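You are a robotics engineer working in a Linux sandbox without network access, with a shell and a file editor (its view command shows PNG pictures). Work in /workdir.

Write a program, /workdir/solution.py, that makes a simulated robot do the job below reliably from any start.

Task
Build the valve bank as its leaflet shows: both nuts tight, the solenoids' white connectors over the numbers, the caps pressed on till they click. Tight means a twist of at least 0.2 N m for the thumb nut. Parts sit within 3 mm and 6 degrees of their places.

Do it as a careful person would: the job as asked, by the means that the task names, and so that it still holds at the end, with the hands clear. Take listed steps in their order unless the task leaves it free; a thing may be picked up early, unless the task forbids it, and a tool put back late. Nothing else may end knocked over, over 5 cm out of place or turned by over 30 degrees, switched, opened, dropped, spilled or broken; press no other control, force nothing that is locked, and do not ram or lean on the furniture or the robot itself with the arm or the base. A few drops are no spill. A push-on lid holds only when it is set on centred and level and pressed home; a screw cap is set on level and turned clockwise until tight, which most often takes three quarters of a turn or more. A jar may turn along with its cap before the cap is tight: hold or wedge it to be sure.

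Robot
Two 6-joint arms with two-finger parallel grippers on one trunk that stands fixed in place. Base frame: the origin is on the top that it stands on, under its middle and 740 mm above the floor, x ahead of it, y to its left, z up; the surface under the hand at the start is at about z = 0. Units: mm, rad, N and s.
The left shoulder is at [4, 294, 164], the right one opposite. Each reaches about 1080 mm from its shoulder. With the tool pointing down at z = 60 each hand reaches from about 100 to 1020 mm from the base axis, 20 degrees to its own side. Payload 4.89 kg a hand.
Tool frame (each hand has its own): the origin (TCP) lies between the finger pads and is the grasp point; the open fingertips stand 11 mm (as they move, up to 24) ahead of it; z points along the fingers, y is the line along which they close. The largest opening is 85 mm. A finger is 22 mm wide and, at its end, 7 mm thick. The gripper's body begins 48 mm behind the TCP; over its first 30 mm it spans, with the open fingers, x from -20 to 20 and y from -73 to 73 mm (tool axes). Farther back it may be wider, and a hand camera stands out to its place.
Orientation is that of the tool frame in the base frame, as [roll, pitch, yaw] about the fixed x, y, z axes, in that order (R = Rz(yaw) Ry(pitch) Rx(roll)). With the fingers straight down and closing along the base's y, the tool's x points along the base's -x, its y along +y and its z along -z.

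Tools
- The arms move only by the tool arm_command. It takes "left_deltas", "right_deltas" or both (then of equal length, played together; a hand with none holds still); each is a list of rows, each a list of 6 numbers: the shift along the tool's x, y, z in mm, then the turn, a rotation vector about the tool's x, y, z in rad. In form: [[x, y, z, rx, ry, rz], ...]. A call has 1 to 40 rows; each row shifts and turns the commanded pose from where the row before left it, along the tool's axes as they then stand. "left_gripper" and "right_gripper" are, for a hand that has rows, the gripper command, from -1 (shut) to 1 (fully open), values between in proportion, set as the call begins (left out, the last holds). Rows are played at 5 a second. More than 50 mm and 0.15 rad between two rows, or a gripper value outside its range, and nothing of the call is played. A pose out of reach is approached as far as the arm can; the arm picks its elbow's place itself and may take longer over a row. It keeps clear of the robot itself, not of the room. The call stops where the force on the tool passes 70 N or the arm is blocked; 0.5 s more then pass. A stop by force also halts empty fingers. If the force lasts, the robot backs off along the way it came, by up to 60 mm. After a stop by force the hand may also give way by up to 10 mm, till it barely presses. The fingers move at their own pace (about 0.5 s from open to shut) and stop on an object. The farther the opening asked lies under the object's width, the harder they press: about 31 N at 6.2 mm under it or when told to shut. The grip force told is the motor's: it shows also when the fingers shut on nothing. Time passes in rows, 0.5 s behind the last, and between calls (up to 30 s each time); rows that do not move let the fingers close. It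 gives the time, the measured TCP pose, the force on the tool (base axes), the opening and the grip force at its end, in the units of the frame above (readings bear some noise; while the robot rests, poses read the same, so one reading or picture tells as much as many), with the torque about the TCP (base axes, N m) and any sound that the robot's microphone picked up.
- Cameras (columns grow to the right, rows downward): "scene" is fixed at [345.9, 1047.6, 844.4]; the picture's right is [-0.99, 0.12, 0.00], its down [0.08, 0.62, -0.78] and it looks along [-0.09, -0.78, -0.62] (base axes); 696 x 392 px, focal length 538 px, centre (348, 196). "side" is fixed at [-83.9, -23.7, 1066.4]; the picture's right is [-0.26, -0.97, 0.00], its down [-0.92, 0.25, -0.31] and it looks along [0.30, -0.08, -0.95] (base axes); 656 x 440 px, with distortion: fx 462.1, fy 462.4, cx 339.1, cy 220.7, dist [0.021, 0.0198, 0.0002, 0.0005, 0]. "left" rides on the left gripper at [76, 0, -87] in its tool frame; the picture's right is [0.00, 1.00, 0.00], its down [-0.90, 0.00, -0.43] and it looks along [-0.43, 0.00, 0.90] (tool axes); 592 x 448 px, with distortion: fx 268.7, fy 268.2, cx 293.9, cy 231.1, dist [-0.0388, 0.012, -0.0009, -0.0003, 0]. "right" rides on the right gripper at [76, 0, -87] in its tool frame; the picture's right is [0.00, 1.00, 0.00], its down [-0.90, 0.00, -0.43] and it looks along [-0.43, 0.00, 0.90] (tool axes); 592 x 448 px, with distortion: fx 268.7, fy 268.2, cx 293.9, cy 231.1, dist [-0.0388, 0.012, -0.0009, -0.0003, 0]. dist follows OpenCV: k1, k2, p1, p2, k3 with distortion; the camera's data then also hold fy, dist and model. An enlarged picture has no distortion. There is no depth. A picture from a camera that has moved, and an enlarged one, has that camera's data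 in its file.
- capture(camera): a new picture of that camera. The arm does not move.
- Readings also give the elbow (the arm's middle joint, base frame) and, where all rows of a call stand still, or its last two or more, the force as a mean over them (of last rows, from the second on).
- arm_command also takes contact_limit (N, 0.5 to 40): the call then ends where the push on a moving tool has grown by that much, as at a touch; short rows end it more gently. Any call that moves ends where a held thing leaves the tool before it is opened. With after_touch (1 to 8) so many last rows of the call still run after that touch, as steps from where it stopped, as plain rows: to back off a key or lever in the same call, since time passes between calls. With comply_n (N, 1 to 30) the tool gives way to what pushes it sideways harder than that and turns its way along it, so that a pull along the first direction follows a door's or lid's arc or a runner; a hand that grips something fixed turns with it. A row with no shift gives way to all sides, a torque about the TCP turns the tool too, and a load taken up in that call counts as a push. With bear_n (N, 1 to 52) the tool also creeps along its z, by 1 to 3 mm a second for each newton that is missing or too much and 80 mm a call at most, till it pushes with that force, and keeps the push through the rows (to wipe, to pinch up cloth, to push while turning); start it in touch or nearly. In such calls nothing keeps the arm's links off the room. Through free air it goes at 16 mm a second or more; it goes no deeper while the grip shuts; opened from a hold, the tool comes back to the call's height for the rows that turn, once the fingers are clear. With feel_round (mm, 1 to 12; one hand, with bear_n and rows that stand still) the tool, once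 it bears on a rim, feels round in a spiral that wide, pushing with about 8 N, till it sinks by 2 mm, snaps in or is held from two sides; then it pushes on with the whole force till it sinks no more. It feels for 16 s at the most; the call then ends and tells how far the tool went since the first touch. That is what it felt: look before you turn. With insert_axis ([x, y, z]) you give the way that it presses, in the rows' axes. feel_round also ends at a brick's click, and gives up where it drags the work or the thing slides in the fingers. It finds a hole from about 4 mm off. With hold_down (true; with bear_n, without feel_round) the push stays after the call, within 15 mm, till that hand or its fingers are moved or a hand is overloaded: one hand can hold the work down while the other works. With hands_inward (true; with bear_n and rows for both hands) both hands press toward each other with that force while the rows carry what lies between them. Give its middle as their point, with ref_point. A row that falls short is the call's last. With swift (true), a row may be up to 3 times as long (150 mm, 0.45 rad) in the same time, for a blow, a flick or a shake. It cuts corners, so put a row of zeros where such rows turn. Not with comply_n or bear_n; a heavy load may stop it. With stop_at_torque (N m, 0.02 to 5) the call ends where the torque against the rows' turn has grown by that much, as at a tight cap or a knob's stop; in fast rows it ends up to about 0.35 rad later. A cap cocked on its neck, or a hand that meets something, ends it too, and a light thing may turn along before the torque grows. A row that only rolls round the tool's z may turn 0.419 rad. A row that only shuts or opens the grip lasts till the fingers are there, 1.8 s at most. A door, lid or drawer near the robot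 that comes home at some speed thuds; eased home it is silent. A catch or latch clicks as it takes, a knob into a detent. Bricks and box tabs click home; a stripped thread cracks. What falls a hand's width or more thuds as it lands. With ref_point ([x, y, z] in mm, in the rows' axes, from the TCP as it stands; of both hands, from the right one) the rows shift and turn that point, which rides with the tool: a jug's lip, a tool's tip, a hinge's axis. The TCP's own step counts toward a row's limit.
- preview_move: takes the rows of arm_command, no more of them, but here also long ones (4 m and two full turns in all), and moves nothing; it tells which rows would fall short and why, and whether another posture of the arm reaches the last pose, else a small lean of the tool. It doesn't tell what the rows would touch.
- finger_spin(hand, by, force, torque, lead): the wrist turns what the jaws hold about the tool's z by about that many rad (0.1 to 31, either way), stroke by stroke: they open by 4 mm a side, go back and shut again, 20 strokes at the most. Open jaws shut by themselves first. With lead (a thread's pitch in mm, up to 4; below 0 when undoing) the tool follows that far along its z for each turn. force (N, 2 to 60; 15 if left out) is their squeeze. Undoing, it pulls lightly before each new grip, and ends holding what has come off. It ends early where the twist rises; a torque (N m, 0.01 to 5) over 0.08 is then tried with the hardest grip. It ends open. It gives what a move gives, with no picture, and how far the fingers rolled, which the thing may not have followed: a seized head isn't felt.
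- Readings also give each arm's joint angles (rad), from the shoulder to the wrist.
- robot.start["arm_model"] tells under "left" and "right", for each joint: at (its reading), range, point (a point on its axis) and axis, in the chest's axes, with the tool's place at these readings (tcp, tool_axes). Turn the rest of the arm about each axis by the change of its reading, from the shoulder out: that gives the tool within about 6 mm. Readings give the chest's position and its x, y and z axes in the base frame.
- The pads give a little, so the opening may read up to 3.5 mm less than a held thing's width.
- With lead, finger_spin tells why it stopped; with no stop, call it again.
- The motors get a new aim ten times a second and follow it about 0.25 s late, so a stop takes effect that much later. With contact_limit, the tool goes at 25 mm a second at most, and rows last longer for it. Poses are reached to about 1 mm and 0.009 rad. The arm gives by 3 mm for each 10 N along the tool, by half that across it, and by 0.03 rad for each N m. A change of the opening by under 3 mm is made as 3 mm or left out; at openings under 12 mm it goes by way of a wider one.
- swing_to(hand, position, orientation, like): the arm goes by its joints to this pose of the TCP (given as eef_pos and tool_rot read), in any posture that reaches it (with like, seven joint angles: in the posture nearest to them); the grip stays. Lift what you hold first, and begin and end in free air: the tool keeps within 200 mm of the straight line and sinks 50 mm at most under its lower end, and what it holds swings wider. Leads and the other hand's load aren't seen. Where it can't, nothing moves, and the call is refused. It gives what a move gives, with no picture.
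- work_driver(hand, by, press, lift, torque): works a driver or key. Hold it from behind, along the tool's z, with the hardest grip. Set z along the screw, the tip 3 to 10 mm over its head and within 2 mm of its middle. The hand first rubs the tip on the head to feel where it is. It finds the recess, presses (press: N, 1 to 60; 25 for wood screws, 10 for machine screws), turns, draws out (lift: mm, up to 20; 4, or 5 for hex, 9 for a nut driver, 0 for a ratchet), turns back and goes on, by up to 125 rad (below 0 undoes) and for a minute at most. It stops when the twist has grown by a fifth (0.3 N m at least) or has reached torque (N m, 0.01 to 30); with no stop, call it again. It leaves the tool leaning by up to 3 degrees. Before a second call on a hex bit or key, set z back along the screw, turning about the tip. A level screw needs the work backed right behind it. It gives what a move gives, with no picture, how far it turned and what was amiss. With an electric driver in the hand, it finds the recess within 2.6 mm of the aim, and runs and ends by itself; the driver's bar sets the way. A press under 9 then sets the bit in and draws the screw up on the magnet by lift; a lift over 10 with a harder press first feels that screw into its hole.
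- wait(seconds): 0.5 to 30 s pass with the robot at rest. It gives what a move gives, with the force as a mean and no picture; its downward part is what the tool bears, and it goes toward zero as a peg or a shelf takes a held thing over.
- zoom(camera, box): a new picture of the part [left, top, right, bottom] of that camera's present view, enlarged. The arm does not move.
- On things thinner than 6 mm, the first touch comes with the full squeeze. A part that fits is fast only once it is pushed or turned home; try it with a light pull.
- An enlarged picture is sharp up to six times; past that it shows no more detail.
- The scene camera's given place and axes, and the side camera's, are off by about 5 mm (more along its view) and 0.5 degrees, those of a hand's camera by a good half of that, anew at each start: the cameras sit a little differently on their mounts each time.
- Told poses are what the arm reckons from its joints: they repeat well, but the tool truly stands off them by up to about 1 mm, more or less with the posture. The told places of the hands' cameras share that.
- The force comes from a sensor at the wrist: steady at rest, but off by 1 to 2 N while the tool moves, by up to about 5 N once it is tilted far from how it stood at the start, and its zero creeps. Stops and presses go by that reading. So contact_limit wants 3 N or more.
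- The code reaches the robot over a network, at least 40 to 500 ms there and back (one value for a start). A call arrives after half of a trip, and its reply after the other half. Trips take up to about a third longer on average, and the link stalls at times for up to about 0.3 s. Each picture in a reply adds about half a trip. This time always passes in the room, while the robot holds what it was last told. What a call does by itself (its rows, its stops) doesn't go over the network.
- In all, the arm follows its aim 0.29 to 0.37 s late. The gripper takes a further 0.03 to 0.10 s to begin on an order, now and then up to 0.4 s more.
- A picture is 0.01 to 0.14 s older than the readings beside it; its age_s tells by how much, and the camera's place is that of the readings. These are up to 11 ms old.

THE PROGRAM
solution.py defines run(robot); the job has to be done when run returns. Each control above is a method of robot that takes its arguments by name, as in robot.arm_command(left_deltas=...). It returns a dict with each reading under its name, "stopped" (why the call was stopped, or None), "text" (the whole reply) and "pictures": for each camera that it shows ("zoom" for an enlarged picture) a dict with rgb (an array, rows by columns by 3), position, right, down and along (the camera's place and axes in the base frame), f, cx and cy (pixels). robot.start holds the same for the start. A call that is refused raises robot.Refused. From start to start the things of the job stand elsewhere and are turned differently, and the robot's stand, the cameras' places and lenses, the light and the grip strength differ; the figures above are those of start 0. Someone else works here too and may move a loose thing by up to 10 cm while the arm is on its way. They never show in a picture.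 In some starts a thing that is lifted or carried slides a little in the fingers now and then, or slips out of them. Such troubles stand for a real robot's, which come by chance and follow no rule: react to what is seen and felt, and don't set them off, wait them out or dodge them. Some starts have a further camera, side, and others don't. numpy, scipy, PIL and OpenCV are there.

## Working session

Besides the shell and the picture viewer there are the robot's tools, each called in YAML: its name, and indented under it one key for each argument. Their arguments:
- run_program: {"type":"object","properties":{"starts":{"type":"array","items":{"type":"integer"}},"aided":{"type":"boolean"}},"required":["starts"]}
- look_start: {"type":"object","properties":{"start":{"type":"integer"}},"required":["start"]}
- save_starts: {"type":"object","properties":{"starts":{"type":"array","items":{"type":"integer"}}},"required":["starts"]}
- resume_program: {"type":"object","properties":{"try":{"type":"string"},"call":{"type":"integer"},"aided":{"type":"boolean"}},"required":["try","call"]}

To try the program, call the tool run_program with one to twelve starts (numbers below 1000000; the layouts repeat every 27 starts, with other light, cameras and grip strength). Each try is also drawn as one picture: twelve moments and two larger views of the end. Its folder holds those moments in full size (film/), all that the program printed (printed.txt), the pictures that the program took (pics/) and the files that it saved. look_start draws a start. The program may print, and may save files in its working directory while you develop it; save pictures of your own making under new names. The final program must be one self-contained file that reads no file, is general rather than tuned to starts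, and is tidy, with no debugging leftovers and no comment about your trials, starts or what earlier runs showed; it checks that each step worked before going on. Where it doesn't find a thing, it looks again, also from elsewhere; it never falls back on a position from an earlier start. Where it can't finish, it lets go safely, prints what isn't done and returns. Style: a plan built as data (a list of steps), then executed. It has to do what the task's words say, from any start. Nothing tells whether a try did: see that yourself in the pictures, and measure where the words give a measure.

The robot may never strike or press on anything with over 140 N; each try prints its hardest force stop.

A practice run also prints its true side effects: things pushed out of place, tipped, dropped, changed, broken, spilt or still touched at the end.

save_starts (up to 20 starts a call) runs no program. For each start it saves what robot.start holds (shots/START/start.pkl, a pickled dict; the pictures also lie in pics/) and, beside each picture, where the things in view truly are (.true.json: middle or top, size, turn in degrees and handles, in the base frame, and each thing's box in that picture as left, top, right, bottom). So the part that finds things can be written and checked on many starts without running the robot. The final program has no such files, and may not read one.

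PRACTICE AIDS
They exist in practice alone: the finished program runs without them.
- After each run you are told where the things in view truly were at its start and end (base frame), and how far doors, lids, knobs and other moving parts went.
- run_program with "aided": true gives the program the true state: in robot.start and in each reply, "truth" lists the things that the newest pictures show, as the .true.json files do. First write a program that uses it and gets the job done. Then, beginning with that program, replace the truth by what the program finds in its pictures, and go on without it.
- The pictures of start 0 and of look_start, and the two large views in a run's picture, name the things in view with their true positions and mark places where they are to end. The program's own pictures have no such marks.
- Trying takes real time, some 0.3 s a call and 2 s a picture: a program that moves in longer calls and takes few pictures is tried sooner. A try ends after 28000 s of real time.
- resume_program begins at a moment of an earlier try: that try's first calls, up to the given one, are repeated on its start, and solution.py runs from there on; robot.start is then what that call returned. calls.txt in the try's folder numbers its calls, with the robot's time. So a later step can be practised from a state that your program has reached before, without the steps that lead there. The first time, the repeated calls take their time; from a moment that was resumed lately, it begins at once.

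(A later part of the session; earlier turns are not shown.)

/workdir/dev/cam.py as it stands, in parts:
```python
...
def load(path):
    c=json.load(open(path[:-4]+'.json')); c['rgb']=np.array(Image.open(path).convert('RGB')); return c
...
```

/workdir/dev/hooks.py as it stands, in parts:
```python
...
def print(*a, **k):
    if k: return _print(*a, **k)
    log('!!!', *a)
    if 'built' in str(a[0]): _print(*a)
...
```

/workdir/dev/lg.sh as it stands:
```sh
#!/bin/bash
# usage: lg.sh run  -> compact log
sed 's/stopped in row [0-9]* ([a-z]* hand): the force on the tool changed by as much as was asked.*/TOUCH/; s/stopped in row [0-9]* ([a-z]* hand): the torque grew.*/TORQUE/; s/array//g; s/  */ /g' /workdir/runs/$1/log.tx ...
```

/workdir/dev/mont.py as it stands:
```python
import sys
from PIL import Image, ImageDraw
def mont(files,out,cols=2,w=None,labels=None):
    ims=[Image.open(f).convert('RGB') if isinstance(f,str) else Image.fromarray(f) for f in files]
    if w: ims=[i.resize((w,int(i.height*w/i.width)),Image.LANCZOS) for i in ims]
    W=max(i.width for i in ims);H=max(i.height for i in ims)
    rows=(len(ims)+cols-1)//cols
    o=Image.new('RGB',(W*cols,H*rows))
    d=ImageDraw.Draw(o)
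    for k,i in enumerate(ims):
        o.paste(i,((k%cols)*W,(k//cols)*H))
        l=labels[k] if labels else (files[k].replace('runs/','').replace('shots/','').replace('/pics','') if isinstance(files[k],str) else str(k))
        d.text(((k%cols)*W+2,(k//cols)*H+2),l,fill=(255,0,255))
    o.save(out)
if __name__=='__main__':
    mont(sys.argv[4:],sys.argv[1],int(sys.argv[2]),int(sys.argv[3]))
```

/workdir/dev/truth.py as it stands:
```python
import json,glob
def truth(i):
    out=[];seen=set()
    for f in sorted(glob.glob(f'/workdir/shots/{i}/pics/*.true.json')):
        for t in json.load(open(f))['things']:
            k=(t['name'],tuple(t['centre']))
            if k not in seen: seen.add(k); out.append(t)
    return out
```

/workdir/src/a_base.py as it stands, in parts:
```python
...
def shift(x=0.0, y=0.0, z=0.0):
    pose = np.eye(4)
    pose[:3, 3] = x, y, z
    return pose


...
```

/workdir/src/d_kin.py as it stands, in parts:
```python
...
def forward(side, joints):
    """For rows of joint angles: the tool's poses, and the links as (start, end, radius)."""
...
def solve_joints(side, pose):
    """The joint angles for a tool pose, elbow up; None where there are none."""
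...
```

```bash
cd /workdir; dev/lg.sh 023_start6 190 | tail -32; echo; dev/lg.sh 023_start11 190 | tail -32
```

```text
 1338 id 93 brass [ 176. -360.] -> ('cap', ([ 175.5, -361.1, 7.5]), 0, 0, 1.24)
 1343 [537] near094 left cap w 19 lean 0.00 [ 175.2 -361.6 -0. ] fit [-0.3 -0.5] s 0.97 dz -0.9 true [ 0.8 -0.4 0.5] -46.0 0
 1344 !!! cap onto station 3: the left arm fell 19 mm short
 1354 id 95 brass [ 177. -362.] -> ('cap', ([ 175.9, -362.3, 7.5]), 0, 0, 1.25)
 1362 id 96 brass [ 176. -362.] -> ('cap', ([ 175.2, -361.8, 7.5]), 0, 0, 1.22)
 1369 [549] near097 left cap w 19 lean 0.00 [ 175.8 -361.6 -0. ] fit [0.6 0.1] s 0.97 dz -1.1 true [ 0.2 -0.4 0.5] -46.0 0
 1374 !!! cap onto station 3: the fingers missed the cap
 1385 id 98 brass [ 178. -362.] -> ('cap', ([ 176.6, -362.5, 7.5]), 0, 0, 1.25)
 1392 id 99 brass [ 176. -362.] -> ('cap', ([ 175.4, -361.8, 7.5]), 0, 0, 1.21)
 1398 [565] near100 left cap w 19 lean 0.00 [ 175.7 -361.6 -0. ] fit [0.3 0.3] s 0.97 dz -1.2 true [ 0.3 -0.4 0.5] -46.0 0
 1403 !!! cap onto station 3: the fingers missed the cap
 1414 id 101 brass [ 177. -362.] -> ('cap', ([ 175.7, -362.8, 7.5]), 0, 0, 1.25)
 1422 id 102 brass [ 175. -360.] -> ('cap', ([ 175.2, -361.4, 7.5]), 0, 0, 1.24)
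 1427 [580] near103 left cap w 19 lean 0.00 [ 175.4 -361.3 -0. ] fit [0.2 0.2] s 0.95 dz -1.2 true [ 0.6 -0.7 0.5] -46.0 0
 1429 !!! cap onto station 3: the left arm fell 16 mm short
 1438 id 104 brass [ 177. -362.] -> ('cap', ([ 176.3, -363.1, 7.5]), 0, 0, 1.26)
 1446 id 105 brass [ 177. -362.] -> ('cap', ([ 175.7, -361.9, 7.5]), 0, 0, 1.22)
 1452 [592] near106 left cap w 19 lean 0.00 [ 175.9 -361.7 -0. ] fit [0.2 0.2] s 0.95 dz -1.3 true [ 0.1 -0.3 0.5] -46.0 0
 1459 !!! cap onto station 3: the fingers missed the cap
 1470 id 107 brass [ 178. -362.] -> ('cap', ([ 176.5, -363. , 7.5]), 0, 0, 1.25)
 1478 id 108 brass [ 176. -360.] -> ('cap', ([ 175.3, -361.3, 7.5]), 0, 0, 1.24)
 1484 [610] near109 left cap w 19 lean 0.00 [ 175.3 -361.4 -0. ] fit [-0. -0.1] s 0.97 dz -0.9 true [ 0.7 -0.6 0.5] -46.0 0
 1490 !!! cap onto station 3: the fingers missed the cap
 1501 id 110 brass [ 176. -362.] -> ('cap', ([ 175.4, -362.6, 7.5]), 0, 0, 1.25)
 1508 id 111 brass [ 176. -362.] -> ('cap', ([ 175.4, -361.3, 7.5]), 0, 0, 1.23)
 1513 [626] near112 left cap w 19 lean 0.00 [ 175.9 -361.3 -0. ] fit [ 0.4 -0.1] s 0.95 dz -1.2 true [ 0.1 -0.7 0.5] -46.0 0
 1521 !!! cap onto station 3: the fingers missed the cap
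 1532 id 113 brass [ 177. -362.] -> ('cap', ([ 175.7, -362.7, 7.5]), 0, 0, 1.25)
 1539 id 114 brass [ 176. -360.] -> ('cap', ([ 175.4, -361.4, 7.5]), 0, 0, 1.24)
 1545 [643] near115 left cap w 19 lean 0.00 [ 175.3 -361.2 -0. ] fit [-0.1 0.2] s 0.98 dz -0.8 true [ 0.7 -0.8 0.5] -46.0 0
 1551 !!! cap onto station 3: the fingers missed the cap
 1551 !!! 8 attempts have failed 1

 1609 [618] opened None tcp [ 254.4 -102.9 86.8] F [1.2, 0.4, -0.3] Tz -0.01 w 35.1 g 0.1 q5 1.18
 1612 [620] confirm113 [-0.34 -0.63 1.67] yaw -0.0 s 0.85 157 true [ 0.1 -0.5 0.3] -27.0 0
 1612 [620] === DONE thumb nut 2 tight t 1058.6
 1619 id 114 red [ 335. -234.] -> ('red solenoid', ([ 324.3, -236.7, 16. ]), 0, -78, 1.33)
 1625 [626] near115 left red solenoid w 30 lean 0.00 [ 331. -235.8 0. ] fit [ 0.8 -0.3] s 0.88 dz -1.6 true [-0.1 0. 0. ] -78.0 0
 1634 [631] gripped116 w 30.0 g 25.8 fit [ 0.1 -0.1] s 0.98 off [ 0.1 -0.1 -0.1] slide [-0.7 0.8] -0.4 s 0.95 true [-0.1 -0.1 -0. ] -78.0 0
 1650 [636] gauge117 w 30.0 still 0.97 of 76 med 0.02 slide [-0.5 0.7] -0.2 s 0.97 true [-0.3 -0.1 0.1] -90.0 0
 1652 [637] manifold118 [254.05 -3.6 0. ] [ 0.26 -1.08 -0. ] s 0.89 333
 1662 [642] left 51.5 tcp [254.6 48.3 143.2] F [0.4, 0.5, -2.4] Tz -0.01 w 30.0 g 25.8 q5 0.77
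 1670 [643] TOUCH
 1679 [645] left -0.3 tcp [254.3 48.5 91.6] F [-0.4, 1.7, 6.0] Tz 0.02 w 30.0 g 25.3 q5 0.77
 1685 [648] confirm119 [-0.1 -0.01 -1.02] yaw 0.1 s 0.95 184 true [-0.1 0.6 0.3] -90.0 0
 1685 [648] === DONE red solenoid onto station 1 t 1097.2
 1694 id 120 black [ 232. -215.] -> ('black solenoid', ([ 233.6, -212.2, 16. ]), 0, 147, 1.34)
 1701 [654] near121 left black solenoid w 30 lean 0.00 [ 230.7 -217.1 -0. ] fit [0.3 0.2] s 0.93 dz -1.3 true [0.1 0. 0. ] 147.0 0
 1710 [658] gripped122 w 30.0 g 26.0 fit [0.4 0.7] s 0.72 off [-0.3 0.1 -0.5] slide [-0.3 0.7] -0.7 s 0.91 true [-0.4 -0.6 0. ] 147.0 0
 1737 [663] gauge123 w 30.0 still 0.89 of 63 med 0.04 slide [-0.5 0.8] 0.9 s 0.78 true [0.5 0.4 0.4] -89.0 0
 1739 [664] manifold124 [253.51 -3.09 0. ] [-0.55 0.51 -0. ] s 0.93 337
 1748 [669] left 51.1 tcp [253. -3.4 142.4] F [0.3, 1.3, -1.5] Tz -0.03 w 30.0 g 26.0 q5 -2.30
 1754 [670] TOUCH
 1763 [672] left -0.2 tcp [253.4 -3.5 91.3] F [-0.3, 1.2, 5.7] Tz 0.01 w 30.0 g 25.7 q5 -2.30
 1769 [675] confirm125 [ 0.11 -0.59 -0.37] yaw 0.1 s 0.96 140 true [ 0.5 -0.9 0.3] -90.0 0
 1769 [675] === DONE black solenoid onto station 2 t 1140.1
 1772 !!! green solenoid onto station 3: the left arm finds no clear route
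 1776 !!! green solenoid onto station 3: the left arm finds no clear route
 1779 !!! green solenoid onto station 3: the left arm finds no clear route
 1783 !!! green solenoid onto station 3: the left arm finds no clear route
 1785 !!! green solenoid onto station 3: the left arm finds no clear route
 1789 !!! green solenoid onto station 3: the left arm finds no clear route
 1792 !!! green solenoid onto station 3: the left arm finds no clear route
 1795 !!! green solenoid onto station 3: the left arm finds no clear route
 1795 !!! 8 attempts have failed 4
```

```bash
cd /workdir; for s in 1 2 4 6 7 9 11; do echo "== $s"; dev/lg.sh 023_start$s 150 | grep -E "!!!|replan|left the|thud" | awk '!seen[substr($0,7)]++' | head -20; done; tail -22 runs/023_start11/calls.txt | tr '\n' ';'
```

```text
== 1
 320 !!! clamp bar over the stems: the clamp bar has slid in the fingers
 1224 !!! The valve bank is built.
== 2
 1456 !!! The valve bank is built.
== 4
 138 [74] stopped in row 5 (right hand): the held thing left the tool; the commanded pose is now the measured one 
 138 !!! cartridge into bore 1: the right arm was stopped: stopped in row 5 (right hand): the held thing left the tool; the commanded pose is now the 
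 574 !!! thumb nut 2 tight: the thumb nut has slid in the fingers
 875 !!! red solenoid onto station 1: the red solenoid has slid in the fingers
 1427 !!! The valve bank is built.
== 6
 1187 !!! cap onto station 2: the left arm fell 15 mm short
 1212 !!! cap onto station 2: the fingers missed the cap
 1344 !!! cap onto station 3: the left arm fell 19 mm short
 1374 !!! cap onto station 3: the fingers missed the cap
 1429 !!! cap onto station 3: the left arm fell 16 mm short
 1551 !!! 8 attempts have failed 1
== 7
 578 !!! thumb nut 2 tight: the right arm was stopped: stopped in row 7 (right hand): the arm was blocked (forearm on something outside); the commande
 1327 !!! The valve bank is built.
== 9
 938 !!! green solenoid onto station 3: the green solenoid is no longer where it was seen
 1323 !!! The valve bank is built.
== 11
 278 [131] stopped in row 6 (right hand): the held thing left the tool; the commanded pose is now the measured one thud
 278 !!! cartridge into bore 3: the right arm was stopped: stopped in row 6 (right hand): the held thing left the tool; the commanded pose is now the 
 374 [172] stopped in row 6 (right hand): the held thing left the tool; the commanded pose is now the measured one thud
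 504 [234] stopped in row 6 (left hand): the held thing left the tool; the commanded pose is now the measured one 
 504 !!! cartridge into bore 3: the left arm was stopped: stopped in row 6 (left hand): the held thing left the tool; the commanded pose is now the me
 807 [386] stopped in row 4 (left hand): the held thing left the tool; the commanded pose is now the measured one 
 807 !!! cartridge into bore 3: the left arm was stopped: stopped in row 4 (left hand): the held thing left the tool; the commanded pose is now the me
 1363 [554] stopped in row 4 (left hand): the held thing left the tool; the commanded pose is now the measured one thud
 1363 !!! thumb nut 2 tight: the left arm was stopped: stopped in row 4 (left hand): the held thing left the tool; the commanded pose is now the measu
 1772 !!! green solenoid onto station 3: the left arm finds no clear route
 1795 !!! 8 attempts have failed 4
686 1144.5 s preview_move;687 1144.8 s preview_move;688 1145.3 s preview_move;689 1145.6 s preview_move;690 1146.0 s preview_move;691 1146.4 s preview_move;692 1146.8 s preview_move;693 1147.1 s preview_move;694 1147.4 s preview_move;695 1147.7 s preview_move;696 1148.2 s preview_move;697 1148.5 s preview_move;698 1148.9 s preview_move;699 1149.2 s preview_move;700 1149.6 s preview_move;701 1150.0 s preview_move;702 1150.3 s preview_move;703 1150.6 s preview_move;704 1151.1 s preview_move;705 1151.4 s preview_move;706 1151.8 s preview_move;707 1152.1 s preview_move;
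```

```bash
cd /workdir; dev/lg.sh 023_start7 200 | grep -B6 -A10 "blocked" | head -40; dev/lg.sh 023_start7 | head -3; cat runs/023_start7/printed.txt; ls runs/023_start7/film
```

```text
 545 [230] opened None tcp [253.4 96.6 87.1] F [0.6, -0.2, -0.1] Tz 0.0 w 35.1 g 0.1 q5 -1.52
 547 [232] confirm042 [ 0.1 -0.45 1.65] yaw 0.0 s 0.96 157 true [-0.2 0.1 0.3] -41.0 0
 547 [232] === DONE thumb nut 1 tight t 368.0
 559 id 43 brass [ 63. -284.] -> ('thumb nut', ([ 63.3, -284.6, 9. ]), 0, 0, 1.36)
 565 [238] near044 right thumb nut w 25 lean 0.52 relay [ 63.6 -285.1 0. ] fit [ 0.3 -0.6] s 0.79 dz 0.5 true [-0.6 0.1 -0. ] 74.0 0
 574 [244] gripped045 w 25.2 g 40.2 fit [ 0.3 -0.6] s 0.80 off [-0.6 0.5 0. ] slide [ 0.4 -0.6] -0.1 s 0.79 true [-0.5 0.6 0. ] 74.0 0
 578 [245] stopped in row 7 (right hand): the arm was blocked (forearm on something outside); the commanded pose is now the measured one 
 578 !!! thumb nut 2 tight: the right arm was stopped: stopped in row 7 (right hand): the arm was blocked (forearm on something outside); the commanded pose is now the measured one
 596 [249] gauge046 w 25.2 still 0.92 of 93 med 0.03 slide [ 0.8 -1.3] 3.8 s 0.62 true [0.5 0.3 0.2] -1.0 0
 606 [251] TOUCH
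 615 id 47 brass [146. 171.] -> ('thumb nut', ([146.6, 171.3, 9. ]), 0, 0, 1.51)
 619 [259] near048 right thumb nut w 25 lean 0.00 [146.3 171. 0. ] fit [-0.3 -0.2] s 0.94 dz 1.3 true [-0.3 -0. -0. ] -1.0 0
 624 [263] gripped049 w 25.2 g 39.7 fit [-0.2 -0.4] s 0.88 off [0.2 0.4 0.8] slide [ 0.3 -0.4] -0.2 s 0.88 true [-0.1 0.4 -0. ] -1.0 1
 636 [268] gauge050 w 25.2 still 0.96 of 73 med 0.00 slide [ 0.3 -0.4] -0.4 s 0.90 true [-0.1 0.7 0.6] -1.0 1
 637 [269] manifold051 [253.57 -3.15 0. ] [-0.94 -0.07 0. ] s 0.69 300
 641 [272] left 10.9 tcp [ 253.8 -102.4 107.4] F [-0.3, -0.2, -0.1] Tz 0.03 w 25.2 g 39.6 q5 -2.50
 643 [273] TOUCH
 646 [274] left 0.1 tcp [ 253.5 -102.9 96.7] F [-0.6, -1.2, 3.9] Tz 0.03 w 25.2 g 39.8 q5 -2.50
 42 cal left [253.92 -2.88] [-1.6 2.35 -0.12 -4.83 4.49 -3.43]
 67 cal right [253.91 -3.25] [ 2.06 -0.43 -1.81 6.03 -3.75 -2.96]
 81 id 0 blue [209. 339.] -> ('clamp bar', ([211.1, 333.7, 18. ]), 0, 90, 1.35)
The valve bank is built.
00_0s.png
01_28s.png
02_70s.png
03_96s.png
04_139s.png
05_187s.png
06_262s.png
07_331s.png
08_411s.png
09_512s.png
10_702s.png
11_818s.png
```

```bash
cd /workdir; dev/lg.sh 023_start11 170 | sed -n '30,125p' | grep -v "left [0-9-]*\.[0-9] tcp" | cut -c1-165
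```

```text
 205 [100] near021 right cartridge w 12 lean 0.00 [371.7 106.8 0. ] fit [ 0.7 -0.3] s 0.89 dz 0.2 true [-0.7 1.2 1.1] 10.0 0
 214 [106] gripped022 w 12.0 g 26.0 fit [1.4 0.4] s 0.77 off [-1.1 -1. 0.4] slide [ 0.5 -0.3] 0.2 s 0.86 true [-1.5 -0. 1.2] 9.0 0
 227 [111] gauge023 w 12.0 still 0.88 of 77 med 0.02 slide [ 0.3 -0.1] 0.4 s 0.83 true [-1.9 0.1 1.4] 24.0 0
 228 [112] manifold024 [254.48 -4.73 0. ] [ 0.04 -0.51 -0. ] s 0.77 172
 233 [114] TOUCH
 248 [116] stopped in row 5 (right hand): it sank and bears again, or is held from two sides; the commanded pose is now the measured one 
 253 [119] confirm025 [0.06 1.45 0.04] yaw 0.0 s 0.88 203 true [-0.5 1.7 1.1] 25.0 0
 253 [119] === DONE cartridge into bore 2 t 173.8
 261 id 26 brass [426. 279.] -> ('cartridge', ([424.4, 278.2, 37.8]), 0, 0, 1.53)
 267 [125] near027 right cartridge w 12 lean 0.17 relay [424.9 278.3 -0. ] fit [0.5 0.2] s 0.89 dz -0.2 true [-0.9 1.7 1.2] -47.0 0
 275 [130] gripped028 w 12.0 g 25.7 fit [ 0.5 -0.6] s 0.75 off [-0.5 -0.7 -0.2] slide [ 0.5 -0.7] -0.5 s 0.73 true [-1.4 1.1 1.1] -47.0 0
 278 [131] stopped in row 6 (right hand): the held thing left the tool; the commanded pose is now the measured one thud
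 278 !!! cartridge into bore 3: the right arm was stopped: stopped in row 6 (right hand): the held thing left the tool; the commanded pose is now the measured one
 289 id 29 brass [420. 221.] -> ('cartridge', ([395.9, 211.5, 11.6]), 101, 18, 1.57)
 298 id 30 brass [412. 218.] -> ('cartridge', ([396.6, 212. , 11.6]), 101, 17, 1.31)
 305 [142] near031 right cartridge w 12 lean 0.72 relay [432. 223.1 18.9] fit [0. 0.1] s 0.71 dz -2.1 true [-0.6 -0. 0.4] 116.0 101
 313 [147] gripped032 w 11.6 g 25.0 fit [-0.2 0.6] s 0.75 off [ 0.5 -0.7 -0.2] slide [-0.6 1.1] -0.3 s 0.85 true [-0.5 0.7 -0.6] 115.0 101
 329 [153] gauge033 w 11.6 still 0.91 of 149 med 0.09 slide [-0.7 1.3] -0.2 s 0.84 true [-0.5 1.1 0.3] -36.0 0
 346 [156] TOUCH
 359 id 34 brass [369. 149.] -> ('cartridge', ([369.4, 147.5, 37.8]), 0, 0, 1.67)
 364 [166] near035 right cartridge w 12 lean 0.00 [369.6 147.6 -0. ] fit [0.2 0.1] s 0.83 dz 0.1 true [-0.6 0.4 1.2] -36.0 0
 371 [171] gripped036 w 12.0 g 25.4 fit [0.9 0.2] s 0.84 off [-0.1 -0.9 0.5] slide [-0.2 0.1] -0.3 s 0.84 true [-1.5 0.2 1.1] -36.0 0
 374 [172] stopped in row 6 (right hand): the held thing left the tool; the commanded pose is now the measured one thud
 374 !!! cartridge into bore 3: the right arm was stopped: stopped in row 6 (right hand): the held thing left the tool; the commanded pose is now the measured one
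 383 id 37 brass [384. 95.] -> ('cartridge', ([390.3, 71.7, 11.6]), 101, 106, 1.6)
 391 id 38 brass [387. 88.] -> ('cartridge', ([390.8, 71.6, 11.6]), 101, 106, 1.48)
 396 [183] near039 right cartridge w 12 lean 0.15 relay [380.7 107.6 18.9] fit [0.1 0.2] s 0.66 dz -1.2 true [-0.9 1.1 0.4] 30.0 101
 403 [188] gripped040 w 11.6 g 25.3 fit [0.6 0.6] s 0.38 off [ 0.3 -0.7 -0.1] slide [0.2 0.5] -2.4 s 0.46 true [-0.8 1.8 0.4] 30.0 100
 411 [192] gauge041 w 11.6 still 0.79 of 66 med 0.13 slide [-1.3 0.4] 1.0 s 0.64 true [-1.6 -0.9 -0.3] 105.0 100
 420 [194] TOUCH
 431 id 42 brass [114. 170.] -> ('cartridge', ([145. , 170.3, 11.6]), 101, -180, 1.34)
 438 [203] near043 right cartridge w 12 lean 0.72 relay [108.2 170.2 18.9] fit [0.3 0.2] s 0.86 dz -0.1 true [-1.3 -0.4 -0.6] 106.0 101
 445 [208] gripped044 w 11.6 g 25.8 fit [1. 1.] s 0.79 off [ 1.1 -0.9 -0.8] slide [-0.1 0.4] 0.1 s 0.78 true [-2.2 -0.3 -0.6] 107.0 101
 457 [213] gauge045 w 11.6 still 0.90 of 67 med 0.04 slide [-1.2 1.8] -0.2 s 0.80 true [-1.6 -1.1 -1.2] -56.0 1
 472 [216] TOUCH
 491 id 46 brass [ 144. -182.] -> ('cartridge', ([ 144. , -180.6, 37.8]), 0, 0, 1.66)
 496 [228] near047 left cartridge w 12 lean 0.00 [ 143.8 -180.8 -0. ] fit [-0.2 -0.2] s 0.82 dz 0.0 true [0.2 0.8 1.2] -56.0 0
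 501 [233] gripped048 w 11.6 g 25.8 fit [ 0.1 -0.9] s 0.78 off [-0.9 0.1 0.5] slide [-0.2 0.4] 0.6 s 0.81 true [0.4 0.6 1.1] -56.0 0
 504 [234] stopped in row 6 (left hand): the held thing left the tool; the commanded pose is now the measured one 
 504 !!! cartridge into bore 3: the left arm was stopped: stopped in row 6 (left hand): the held thing left the tool; the commanded pose is now the measured one
 513 id 49 brass [ 89. -164.] -> ('cartridge', ([ 69.5, -164.9, 11.6]), 101, 3, 1.35)
 521 id 50 brass [ 79. -165.] -> ('cartridge', ([ 68.4, -165.3, 11.6]), 101, 3, 1.38)
 526 [245] near051 left cartridge w 12 lean 0.02 relay [ 105.8 -162.6 18.9] fit [ 0.4 -0.1] s 0.68 dz -1.8 true [ 1.2 -0.6 0.4] 128.0 101
 534 [249] gripped052 w 12.0 g 25.7 fit [0.2 0.1] s 0.75 off [ 0.7 -0.1 1.3] slide [0.1 0.4] 0.8 s 0.82 true [1.1 0.3 0.4] 132.0 101
 539 [253] gauge053 w 12.0 still 0.93 of 74 med 0.02 slide [0. 0.4] 0.8 s 0.84 true [1.2 0.4 1. ] 127.0 101
 547 [255] TOUCH
 557 id 54 brass [ 155. -176.] -> ('cartridge', ([ 144.9, -176.5, 11.6]), 101, 3, 1.42)
 563 [263] near055 left cartridge w 12 lean 0.02 relay [ 182. -174.3 18.9] fit [-0. -0.1] s 0.65 dz -1.6 true [ 0.1 -0.4 0.4] 111.0 101
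 570 [267] gripped056 w 12.0 g 25.7 fit [-0.2 0. ] s 0.76 off [0.2 0. 1.2] slide [0. 0.4] 0.8 s 0.83 true [ 1.2 -0.3 0.4] 111.0 101
 577 [271] gauge057 w 11.6 still 1.00 of 78 med 0.02 slide [-0.1 0.5] 0.8 s 0.87 true [ 0.6 -0.1 0.3] 107.0 101
 587 [273] TOUCH
 597 id 58 brass [ 156. -178.] -> ('cartridge', ([ 145.7, -178.3, 11.6]), 101, 0, 1.46)
 602 [281] near059 left cartridge w 12 lean 0.02 relay [ 182.8 -178.2 18.9] fit [ 0. -0.] s 0.67 dz -2.4 true [ 0.3 0.3 -0.6] 107.0 101
 608 [286] gripped060 w 11.6 g 26.2 fit [-0.2 -0. ] s 0.72 off [-0.5 0. 0. ] slide [-0.2 0.9] 1.0 s 0.83 true [ 0.5 0.3 -0.6] 106.0 101
 615 [290] gauge061 w 11.6 still 0.96 of 76 med 0.02 slide [-0.2 0.9] 1.0 s 0.84 true [0.8 0.2 0.1] 106.0 101
 623 [292] TOUCH
 633 id 62 brass [ 155. -180.] -> ('cartridge', ([ 144.8, -179.8, 11.6]), 101, 0, 1.44)
 638 [300] near063 left cartridge w 12 lean 0.02 relay [ 182.2 -179.8 18.9] fit [0.2 0.1] s 0.69 dz -2.4 true [ 1. -0.3 -0.6] 106.0 101
 649 [308] gripped064 w 11.6 g 26.0 fit [-0.2 -0. ] s 0.73 off [-0.4 0.1 0. ] slide [-0.2 0.8] 1.0 s 0.84 true [ 1.2 0.2 -0.6] 106.0 101
 656 [312] gauge065 w 11.6 still 0.99 of 75 med 0.02 slide [-0.2 0.7] 1.0 s 0.87 true [ 0.7 0.4 -0.2] 106.0 101
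 665 [314] TOUCH
 676 id 66 brass [ 155. -180.] -> ('cartridge', ([ 145. , -179.5, 11.6]), 101, 0, 1.41)
 681 [322] near067 left cartridge w 12 lean 0.02 relay [ 181.8 -179.9 18.9] fit [-0.4 -0.3] s 0.67 dz -2.4 true [ 0.4 -0.2 -0.6] 106.0 101
 689 [327] gripped068 w 11.6 g 25.6 fit [0.2 0.1] s 0.72 off [ 0. -0.2 -0.3] slide [-0.3 0.9] 0.8 s 0.83 true [ 0.2 0.3 -0.6] 106.0 101
 697 [331] gauge069 w 11.6 still 0.97 of 77 med 0.02 slide [-0.2 0.8] 0.9 s 0.87 true [ 0.8 -0.2 0.1] 106.0 101
 707 [333] TOUCH
 716 id 70 brass [ 156. -179.] -> ('cartridge', ([ 145.6, -178.6, 11.6]), 101, 0, 1.44)
 721 [341] near071 left cartridge w 12 lean 0.02 relay [ 182.7 -178.7 18.9] fit [-0.1 -0.1] s 0.66 dz -2.3 true [ 0.5 -0.3 -0.6] 107.0 101
 728 [346] gripped072 w 11.6 g 25.3 fit [0. 0.1] s 0.75 off [ 0.3 -0.1 0.4] slide [0. 0.5] 1.0 s 0.82 true [ 0.5 0. -0.6] 106.0 101
 734 [350] gauge073 w 11.6 still 0.97 of 74 med 0.02 slide [0. 0.5] 1.0 s 0.85 true [ 0.5 -0.3 0.2] 106.0 102
 744 [352] TOUCH
 753 id 74 brass [ 156. -180.] -> ('cartridge', ([ 145.5, -179.6, 11.6]), 101, 0, 1.45)
 759 [360] near075 left cartridge w 12 lean 0.02 relay [ 182.7 -179.4 18.9] fit [0.1 0.4] s 0.65 dz -2.4 true [ 0.4 0.2 -0.6] 106.0 101
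 767 [366] gripped076 w 11.6 g 25.5 fit [-0.3 0.1] s 0.70 off [-0.1 -0.2 -0. ] slide [-0. 0.6] 1.0 s 0.80 true [ 0.7 -0.5 -0.6] 106.0 101
 774 [370] gauge077 w 11.6 still 0.96 of 75 med 0.02 slide [-0.1 0.7] 0.9 s 0.88 true [ 0.7 0.3 -0. ] 106.0 101
 784 [372] TOUCH
 793 id 78 brass [ 155. -180.] -> ('cartridge', ([ 144.7, -180.4, 11.6]), 101, 0, 1.44)
 798 [380] near079 left cartridge w 12 lean 0.02 relay [ 181.5 -179.9 18.9] fit [-0.3 0.5] s 0.66 dz -2.1 true [ 0.7 -0.2 -0.6] 106.0 101
 805 [385] gripped080 w 11.6 g 26.0 fit [-0. 0.1] s 0.72 off [-0.1 -0.1 -0.2] slide [-0.2 0.8] 1.0 s 0.82 true [ 0.7 -0.3 -0.6] 106.0 101
 807 [386] stopped in row 4 (left hand): the held thing left the tool; the commanded pose is now the measured one 
 807 !!! cartridge into bore 3: the left arm was stopped: stopped in row 4 (left hand): the held thing left the tool; the commanded pose is now the measured one
 817 id 81 brass [ 153. -148.] -> ('cartridge', ([ 133.8, -153.5, 11.6]), 101, 15, 1.38)
 828 id 82 brass [ 150. -147.] -> ('cartridge', ([ 133.2, -151.9, 11.6]), 101, 15, 1.4)
 836 [398] near083 left cartridge w 12 lean 0.72 relay [ 168.7 -142.6 18.9] fit [-0.3 -0.4] s 0.78 dz -2.5 true [1.1 0.4 0.4] 53.0 101
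 845 [402] gripped084 w 12.0 g 25.8 fit [ 0. -0.] s 0.59 off [-0.3 0. -0.2] slide [-1.3 3. ] 1.5 s 0.77 true [ 1. 0.5 -0.6] 54.0 101
 871 [407] gauge085 w 12.0 still 0.90 of 112 med 0.10 slide [-1. 2.] 0.0 s 0.82 true [-0.6 0.7 -1. ] 81.0 0
 893 [410] TOUCH
 905 id 86 brass [145. 172.] -> ('cartridge', ([144.6, 171.4, 37.8]), 0, 0, 1.7)
 913 [418] near087 left cartridge w 12 lean 0.00 [145.2 172. 0. ] fit [0.6 0.7] s 0.89 dz 0.8 true [-0.2 -1. 1.1] 81.0 0
 923 [423] gripped088 w 12.0 g 25.7 fit [0.1 0.3] s 0.77 off [-0.6 0. 0.3] slide [-0.2 0.3] 0.4 s 0.78 true [-0.4 -1.3 1.1] 81.0 0
 947 [428] gauge089 w 12.0 still 0.82 of 77 med 0.05 slide [-0.3 0.5] 0.5 s 0.82 true [0.1 0.8 1.2] -84.0 0
 949 [429] manifold090 [253.67 -4.73 0. ] [-0.82 0. -0. ] s 0.55 143
```

```bash
cd /workdir; for s in 1 4; do dev/lg.sh 023_start$s 190 | grep -B3 -A9 -E "has slid|left the tool; the commanded pose is now the measured one *(thud)?$" | grep -v "left [0-9-]*\.[0-9] tcp"; echo ======; done; dev/lg.sh 023_start11 190 | grep -B3 -A22 "\[554\]"
```

```text
 297 [150] near032 right clamp bar w 36 lean 0.00 [121.1 228.8 14. ] fit [ 1.4 -0.7] s 0.95 dz 0.5 true [-1.1 0.2 -0. ] -55.0 0
 307 [156] gripped033 w 36.1 g 23.6 fit [0.2 0.4] s 0.88 off [ 0.2 -0.4 0.3] slide [ 0.5 -0.7] -0.2 s 0.91 true [-1.3 0.7 -0. ] -55.0 0
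 320 [161] gauge034 w 36.1 still 0.42 of 50 med 0.46 slide [-0.2 0. ] 9.0 s 0.70 true [-0.4 0.2 0. ] -90.0 10
 320 !!! clamp bar over the stems: the clamp bar has slid in the fingers
 328 [165] gauge035 w 36.1 still 0.48 of 50 med 0.53 slide [ 0.7 -1.4] 2.8 s 0.28 true [-0.7 0.3 0.3] -90.0 10
 339 [167] TOUCH
 347 id 36 blue [145. -80.] -> ('clamp bar', ([144.7, -79.2, 4. ]), 0, 90, 1.4)
 352 [175] near037 right clamp bar w 36 lean 0.00 [145.3 -79. 0. ] fit [0.6 0.2] s 0.97 dz 0.2 true [-0.3 -0. -0. ] -90.0 0
 362 [181] gripped038 w 36.1 g 23.4 fit [ 0.3 -0.4] s 0.92 off [ 0.1 -0.3 -0.5] slide [ 0.2 -0.3] -0.1 s 0.94 true [-0.6 0.3 0. ] -90.0 0
 375 [186] gauge039 w 36.1 still 0.93 of 46 med 0.08 slide [ 0.2 -0.5] 0.2 s 0.88 true [-0.3 1. -0.2] -90.0 0
 377 [187] manifold040 [254.62 -3.87 -0. ] [-0.62 -0.12 0. ] s 1.00 85
 388 [192] TOUCH
======
 123 id 13 brass [318. 164.] -> ('cartridge', ([319.2, 163.5, 37.9]), 0, 0, 1.57)
 128 [67] near014 right cartridge w 12 lean 0.00 [319.7 163.3 -0. ] fit [ 0.4 -0.2] s 0.89 dz -1.0 true [-0.7 0.7 1.2] 118.0 0
 136 [73] gripped015 w 12.0 g 24.6 fit [-0.2 -0.8] s 0.86 off [-0.6 0.8 0.7] slide [ 0.1 -0.2] -0.1 s 0.86 true [-0.4 0.4 1.1] 118.0 0
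 138 [74] stopped in row 5 (right hand): the held thing left the tool; the commanded pose is now the measured one 
 138 !!! cartridge into bore 1: the right arm was stopped: stopped in row 5 (right hand): the held thing left the tool; the commanded pose is now the measured one
 145 id 16 brass [320. 160.] -> ('cartridge', ([319. , 160.3, 37.8]), 0, 0, 1.52)
 151 id 17 brass [318. 159.] -> ('cartridge', ([319.5, 159. , 37.8]), 0, 0, 1.57)
 156 [85] near018 right cartridge w 12 lean 0.00 [320. 158.9 -0. ] fit [ 0.5 -0.1] s 0.89 dz -0.7 true [0. 0.1 1.2] 124.0 0
 163 [90] gripped019 w 11.6 g 25.0 fit [-0.1 -0.8] s 0.82 off [0. 0.8 0.7] slide [ 0.1 -0.3] -0.4 s 0.82 true [0.2 1. 1.1] 124.0 0
 179 [95] gauge020 w 11.6 still 0.96 of 82 med 0.03 slide [-0.1 -0. ] -0.2 s 0.82 true [ 1. -0.2 0.6] 4.0 0
 180 [96] manifold021 [252.6 -3.31 -0. ] [-0.87 -0.51 -0. ] s 0.75 279
 188 [101] TOUCH
--
 546 [259] near049 left thumb nut w 25 lean 0.00 [ 275.2 -380.9 0. ] fit [ 0.3 -0.5] s 0.86 dz 1.8 true [-0.2 0.9 -0. ] 168.0 0
 553 [264] gripped050 w 24.8 g 24.8 fit [ 0. -0.2] s 0.86 off [ 0.5 0. -0. ] slide [ 0.5 -0.7] -0.4 s 0.87 true [-0.6 1.1 0. ] 167.0 0
 574 [269] gauge051 w 24.4 still 0.44 of 75 med 0.36 slide [0.2 2.6] -0.4 s 0.89 true [ 0.3 -0. -3.3] -14.0 1
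 574 !!! thumb nut 2 tight: the thumb nut has slid in the fingers
 582 [273] gauge052 w 24.4 still 0.36 of 75 med 0.41 slide [0.4 2.3] -0.2 s 0.88 true [-0.7 -0.1 -2.4] -104.0 1
 592 [275] TOUCH
 600 id 53 red [ 392. -235.] -> ('red solenoid', ([ 376.4, -243.9, 16. ]), 0, -69, 1.33)
 603 id 54 brass [ 321. -329.] -> ('thumb nut', ([ 320.7, -329. , 9. ]), 0, 0, 1.47)
 608 [284] near055 left thumb nut w 25 lean 0.00 [ 320.6 -329. 0. ] fit [-0. 0.] s 0.88 dz 1.1 true [ 0.4 -0. -0. ] -104.0 0
 615 [288] gripped056 w 24.4 g 24.4 fit [0.2 0.3] s 0.86 off [-0.6 0.3 1.1] slide [ 0.5 -0.7] -0.5 s 0.89 true [ 0.2 -0.1 0. ] -104.0 0
 631 [293] gauge057 w 24.4 still 0.24 of 75 med 1.19 slide [0.4 1.7] -0.9 s 0.92 true [ 0.4 0.1 -1.6] -14.0 0
 631 !!! thumb nut 2 tight: the thumb nut has slid in the fingers
 643 [297] gauge058 w 24.4 still 0.31 of 75 med 1.02 slide [0.6 1.5] -0.7 s 0.87 true [-0.5 0.5 -2.2] -105.0 0
 652 [299] TOUCH
 660 id 59 brass [ 345. -355.] -> ('thumb nut', ([ 344.5, -354.8, 9. ]), 0, 0, 1.45)
 665 [307] near060 left thumb nut w 25 lean 0.00 [ 344. -354.7 0. ] fit [-0.6 0.1] s 0.88 dz 1.0 true [ 0. 0.7 -0. ] -105.0 0
 671 [311] gripped061 w 24.4 g 24.8 fit [0.7 0.1] s 0.87 off [-0.8 0.1 1.3] slide [ 0.4 -0.6] -0.5 s 0.90 true [-0.7 0.4 -0. ] -105.0 1
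 687 [316] gauge062 w 24.4 still 0.95 of 74 med 0.06 slide [ 0.4 -0.6] -0.8 s 0.90 true [ 0.5 -0.3 0. ] -15.0 1
 688 [317] manifold063 [254.64 -3.42 -0. ] [ 0.38 -0.7 -0. ] s 0.78 162
 695 [321] TOUCH
--
 847 [369] near066 left red solenoid w 30 lean 0.00 [ 381.6 -241.8 0. ] fit [-0.5 0.1] s 0.93 dz -1.3 true [0. 0.9 0. ] -69.0 0
 859 [375] gripped067 w 30.0 g 24.9 fit [0.1 0.2] s 0.98 off [0.1 0.2 0. ] slide [-0.7 0.8] -0.5 s 0.95 true [0.1 0.3 0. ] -69.0 0
 875 [380] gauge068 w 30.0 still 0.29 of 76 med 0.58 slide [-0.5 3.1] -2.2 s 0.85 true [-0.6 0.4 -2.2] -90.0 3
 875 !!! red solenoid onto station 1: the red solenoid has slid in the fingers
 886 [384] gauge069 w 30.0 still 0.43 of 76 med 0.48 slide [-0.6 3.2] -2.1 s 0.87 true [-0.3 0.1 -2.8] -135.0 3
 899 [386] TOUCH
 910 id 70 red [ 379. -262.] -> ('red solenoid', ([ 370.5, -253.9, 16. ]), 0, -135, 1.34)
 917 [394] near071 left red solenoid w 30 lean 0.00 [ 374.8 -258.5 -0. ] fit [ 0. -0.3] s 0.88 dz -1.3 true [-0.5 0.2 0. ] -135.0 0
 925 [398] gripped072 w 30.0 g 25.3 fit [0.2 0. ] s 0.82 off [-0.1 0.2 0.6] slide [-0.4 0.8] 0.4 s 0.95 true [-0.1 0.9 -0. ] -135.0 0
 940 [403] gauge073 w 30.0 still 0.99 of 76 med 0.05 slide [-0.2 0.6] 0.5 s 0.94 true [-0.3 0. 0.8] -90.0 0
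 942 [404] manifold074 [253.66 -3.96 -0. ] [-0.99 -0.53 0. ] s 0.86 318
 956 [410] TOUCH
======
 1341 id 104 brass [ 43. -198.] -> ('thumb nut', ([ 42.8, -197.5, 9. ]), 0, 0, 1.51)
 1347 [547] near105 left thumb nut w 25 lean 0.00 [ 42.3 -197.3 0. ] fit [-0.5 0.2] s 0.93 dz 0.7 true [ 0.7 0.3 -0. ] -114.0 0
 1355 [551] gripped106 w 25.2 g 25.9 fit [-0.2 -0.6] s 0.88 off [-0.5 -0.2 0.8] slide [ 0.5 -0.7] 0.2 s 0.89 true [ 0.6 0.9 -0. ] -114.0 0
 1363 [554] stopped in row 4 (left hand): the held thing left the tool; the commanded pose is now the measured one thud
 1363 !!! thumb nut 2 tight: the left arm was stopped: stopped in row 4 (left hand): the held thing left the tool; the commanded pose is now the measured one
 1373 id 107 brass [ 58. -194.] -> ('thumb nut', ([ 57.6, -194.2, 9. ]), 0, 0, 1.5)
 1383 id 108 brass [ 59. -194.] -> ('thumb nut', ([ 58.1, -194.2, 9. ]), 0, 0, 1.48)
 1390 [565] near109 left thumb nut w 25 lean 0.00 [ 58.3 -194.5 0. ] fit [ 0.2 -0.3] s 0.85 dz 0.8 true [-0.3 -0.5 -0. ] -77.0 0
 1399 [570] gripped110 w 24.4 g 26.0 fit [ 0.3 -0. ] s 0.89 off [-0.1 -0. 0.6] slide [ 0.4 -0.5] -0.3 s 0.90 true [-0.6 0.1 -0. ] -76.0 1
 1421 [575] gauge111 w 24.4 still 0.95 of 74 med 0.06 slide [ 0.2 -0.4] -0.8 s 0.91 true [-0.1 -0.5 0.1] 14.0 1
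 1423 [576] manifold112 [253.79 -2.52 0. ] [-0.53 0.25 0. ] s 0.78 150
 1425 [577] left 9.7 tcp [ 254.1 -102.4 106. ] F [0.8, 0.8, -1.3] Tz 0.0 w 24.4 g 26.2 q5 2.54
 1429 [578] TOUCH
 1434 [580] left -0.2 tcp [ 254. -102.1 96.3] F [-0.5, 1.2, 3.5] Tz -0.02 w 24.4 g 25.1 q5 2.54
 1455 [581] started tcp [ 253.5 -102.5 94.9] F [-1.3, 0.0, 4.0] Tz 0.03 w 24.4 g 25.6 q5 -2.79
 1458 [582] TOUCH
 1458 [582] pulled tcp [ 253.5 -102.6 95. ] F [0.6, 0.8, -1.4] Tz 0.0 w 24.4 g 25.8 q5 -2.78
 1478 [588] stroke None tcp [ 253.3 -102.6 94. ] F [-1.0, -2.4, -0.5] Tz 0.03 w 24.4 g 26.0 q5 -2.79
 1494 [592] stroke None tcp [ 253.4 -102.7 92.7] F [-1.4, -2.1, -0.6] Tz 0.0 w 24.8 g 26.0 q5 -2.79
 1511 [596] stroke None tcp [ 253.6 -102.6 91.5] F [-1.7, -2.8, -0.6] Tz 0.0 w 24.8 g 26.0 q5 -2.79
 1527 [600] stroke None tcp [ 253.6 -102.8 90. ] F [-1.5, -2.7, -0.7] Tz 0.0 w 24.8 g 25.8 q5 -2.79
 1547 [604] stroke None tcp [ 253.7 -102.7 89. ] F [-1.2, -2.7, 0.0] Tz 0.01 w 24.8 g 25.8 q5 -2.79
 1566 [608] stroke None tcp [ 253.9 -103.1 87.5] F [-0.9, -2.3, 0.6] Tz 0.06 w 24.8 g 26.2 q5 -2.78
 1581 [612] TORQUE
 1581 [612] stroke stopped in row 4 (left hand): the torque tcp [ 254.8 -102.6 87.1] F [0.1, 0.7, 0.6] Tz -0.18 w 24.4 g 25.6 q5 1.28
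 1594 [616] TORQUE
```

```bash
cd /workdir; cat dev/env.py | head -40; cat > tmp/c1.py <<'E'
import sys,pickle; sys.path.insert(0,'/workdir/dev')
from env import *
d=pickle.load(open('runs/023_start7/gripped045.pkl','rb'))
T=d['tool']; print(T)
for dz in (0,60,100,125):
    P=T@shift(z=-dz); q=solve_joints(-1,P); print(dz,q)
    poses,links=forward(-1,q)
    for a,b,r in links[2:6]: print('   ',a[0].round(),b[0].round(),r)
E
python3 tmp/c1.py; python3 - <<'E'
import sys; sys.path.insert(0,'/workdir/dev')
from truth import truth
for t in truth(7): print(t['name'],t['centre'],t.get('size')) if 'leaf' in t['name'] or 'mani' in t['name'] else None
E
```

```text
import sys,glob,json,os
sys.path.insert(0,'/workdir/dev')
from cam import load,rect
from mont import mont
from truth import truth
for f in sorted(glob.glob('/workdir/src/*.py')):
    exec(compile(open(f).read(),f,'exec'))
def draw(view,items,k=2,img=None):
    im=cv2.resize(view.rgb,None,fx=k,fy=k,interpolation=cv2.INTER_CUBIC) if img is None else img
    for shape,pose in items:
        _,px,n=outline(view,shape,inverse(view.pose)@pose)
        for p in px: cv2.circle(im,tuple(np.round(((p+.5)*k-.5)*8).astype(int)),6,(255,0,255),-1,cv2.LINE_AA,3)
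    return im
[[ 2.28531534e-01  9.64828610e-01 -1.29919558e-01  6.56000000e+01]
 [ 8.36155869e-01 -2.62876107e-01 -4.81393305e-01 -2.76100000e+02]
 [-4.98614781e-01  1.38054927e-03 -8.66822585e-01  2.77000000e+01]
 [ 0.00000000e+00  0.00000000e+00  0.00000000e+00  1.00000000e+00]]
0 [ 0.8949292  -0.3175509   2.6973695   1.89478254  1.77193839  2.78201451]
    [ -48. -334.  164.] [-126. -431.  544.] 50
    [ -44. -507.  568.] [-138. -432.  568.] 55
    [ -28. -519.  568.] [ 141. -308.  284.] 38
    [ 156. -321.  284.] [  42. -229.  284.] 40
60 [ 0.94156404 -0.35707827  2.54044017  1.6903987   1.75002873  2.82393914]
    [ -52. -339.  164.] [-134. -452.  539.] 50
    [ -49. -524.  562.] [-146. -454.  562.] 55
    [ -33. -536.  562.] [ 156. -277.  337.] 38
    [ 172. -288.  337.] [  53. -202.  337.] 40
100 [ 0.96697249 -0.3559323   2.43431866  1.58151111  1.73796019  2.84663824]
    [ -54. -342.  164.] [-133. -456.  539.] 50
    [ -46. -527.  562.] [-145. -458.  562.] 55
    [ -30. -538.  562.] [ 165. -256.  372.] 38
    [ 181. -267.  372.] [  60. -184.  372.] 40
125 [ 0.9810682  -0.3483403   2.36714427  1.51988182  1.73122827  2.85919055]
    [ -55. -343.  164.] [-131. -457.  540.] 50
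    [ -43. -526.  563.] [-143. -459.  563.] 55
    [ -26. -537.  563.] [ 170. -243.  394.] 38
    [ 187. -254.  394.] [  64. -172.  394.] 40
valve bank leaflet [528.0, -3.0, 133.0] [420.0, 193.0, 265.0]
```

```bash
cd /workdir; ls shots/7/pics; python3 dev/mont.py tmp/a.png 2 696 shots/7/pics/000_scene.png shots/0/pics/000_scene.png shots/7/pics/000_right.png runs/023_start7/film/08_411s.png
```

```text
000_left.json
000_left.png
000_left.true.json
000_right.json
000_right.png
000_right.true.json
000_scene.json
000_scene.png
000_scene.true.json
000_side.json
000_side.png
000_side.true.json
```

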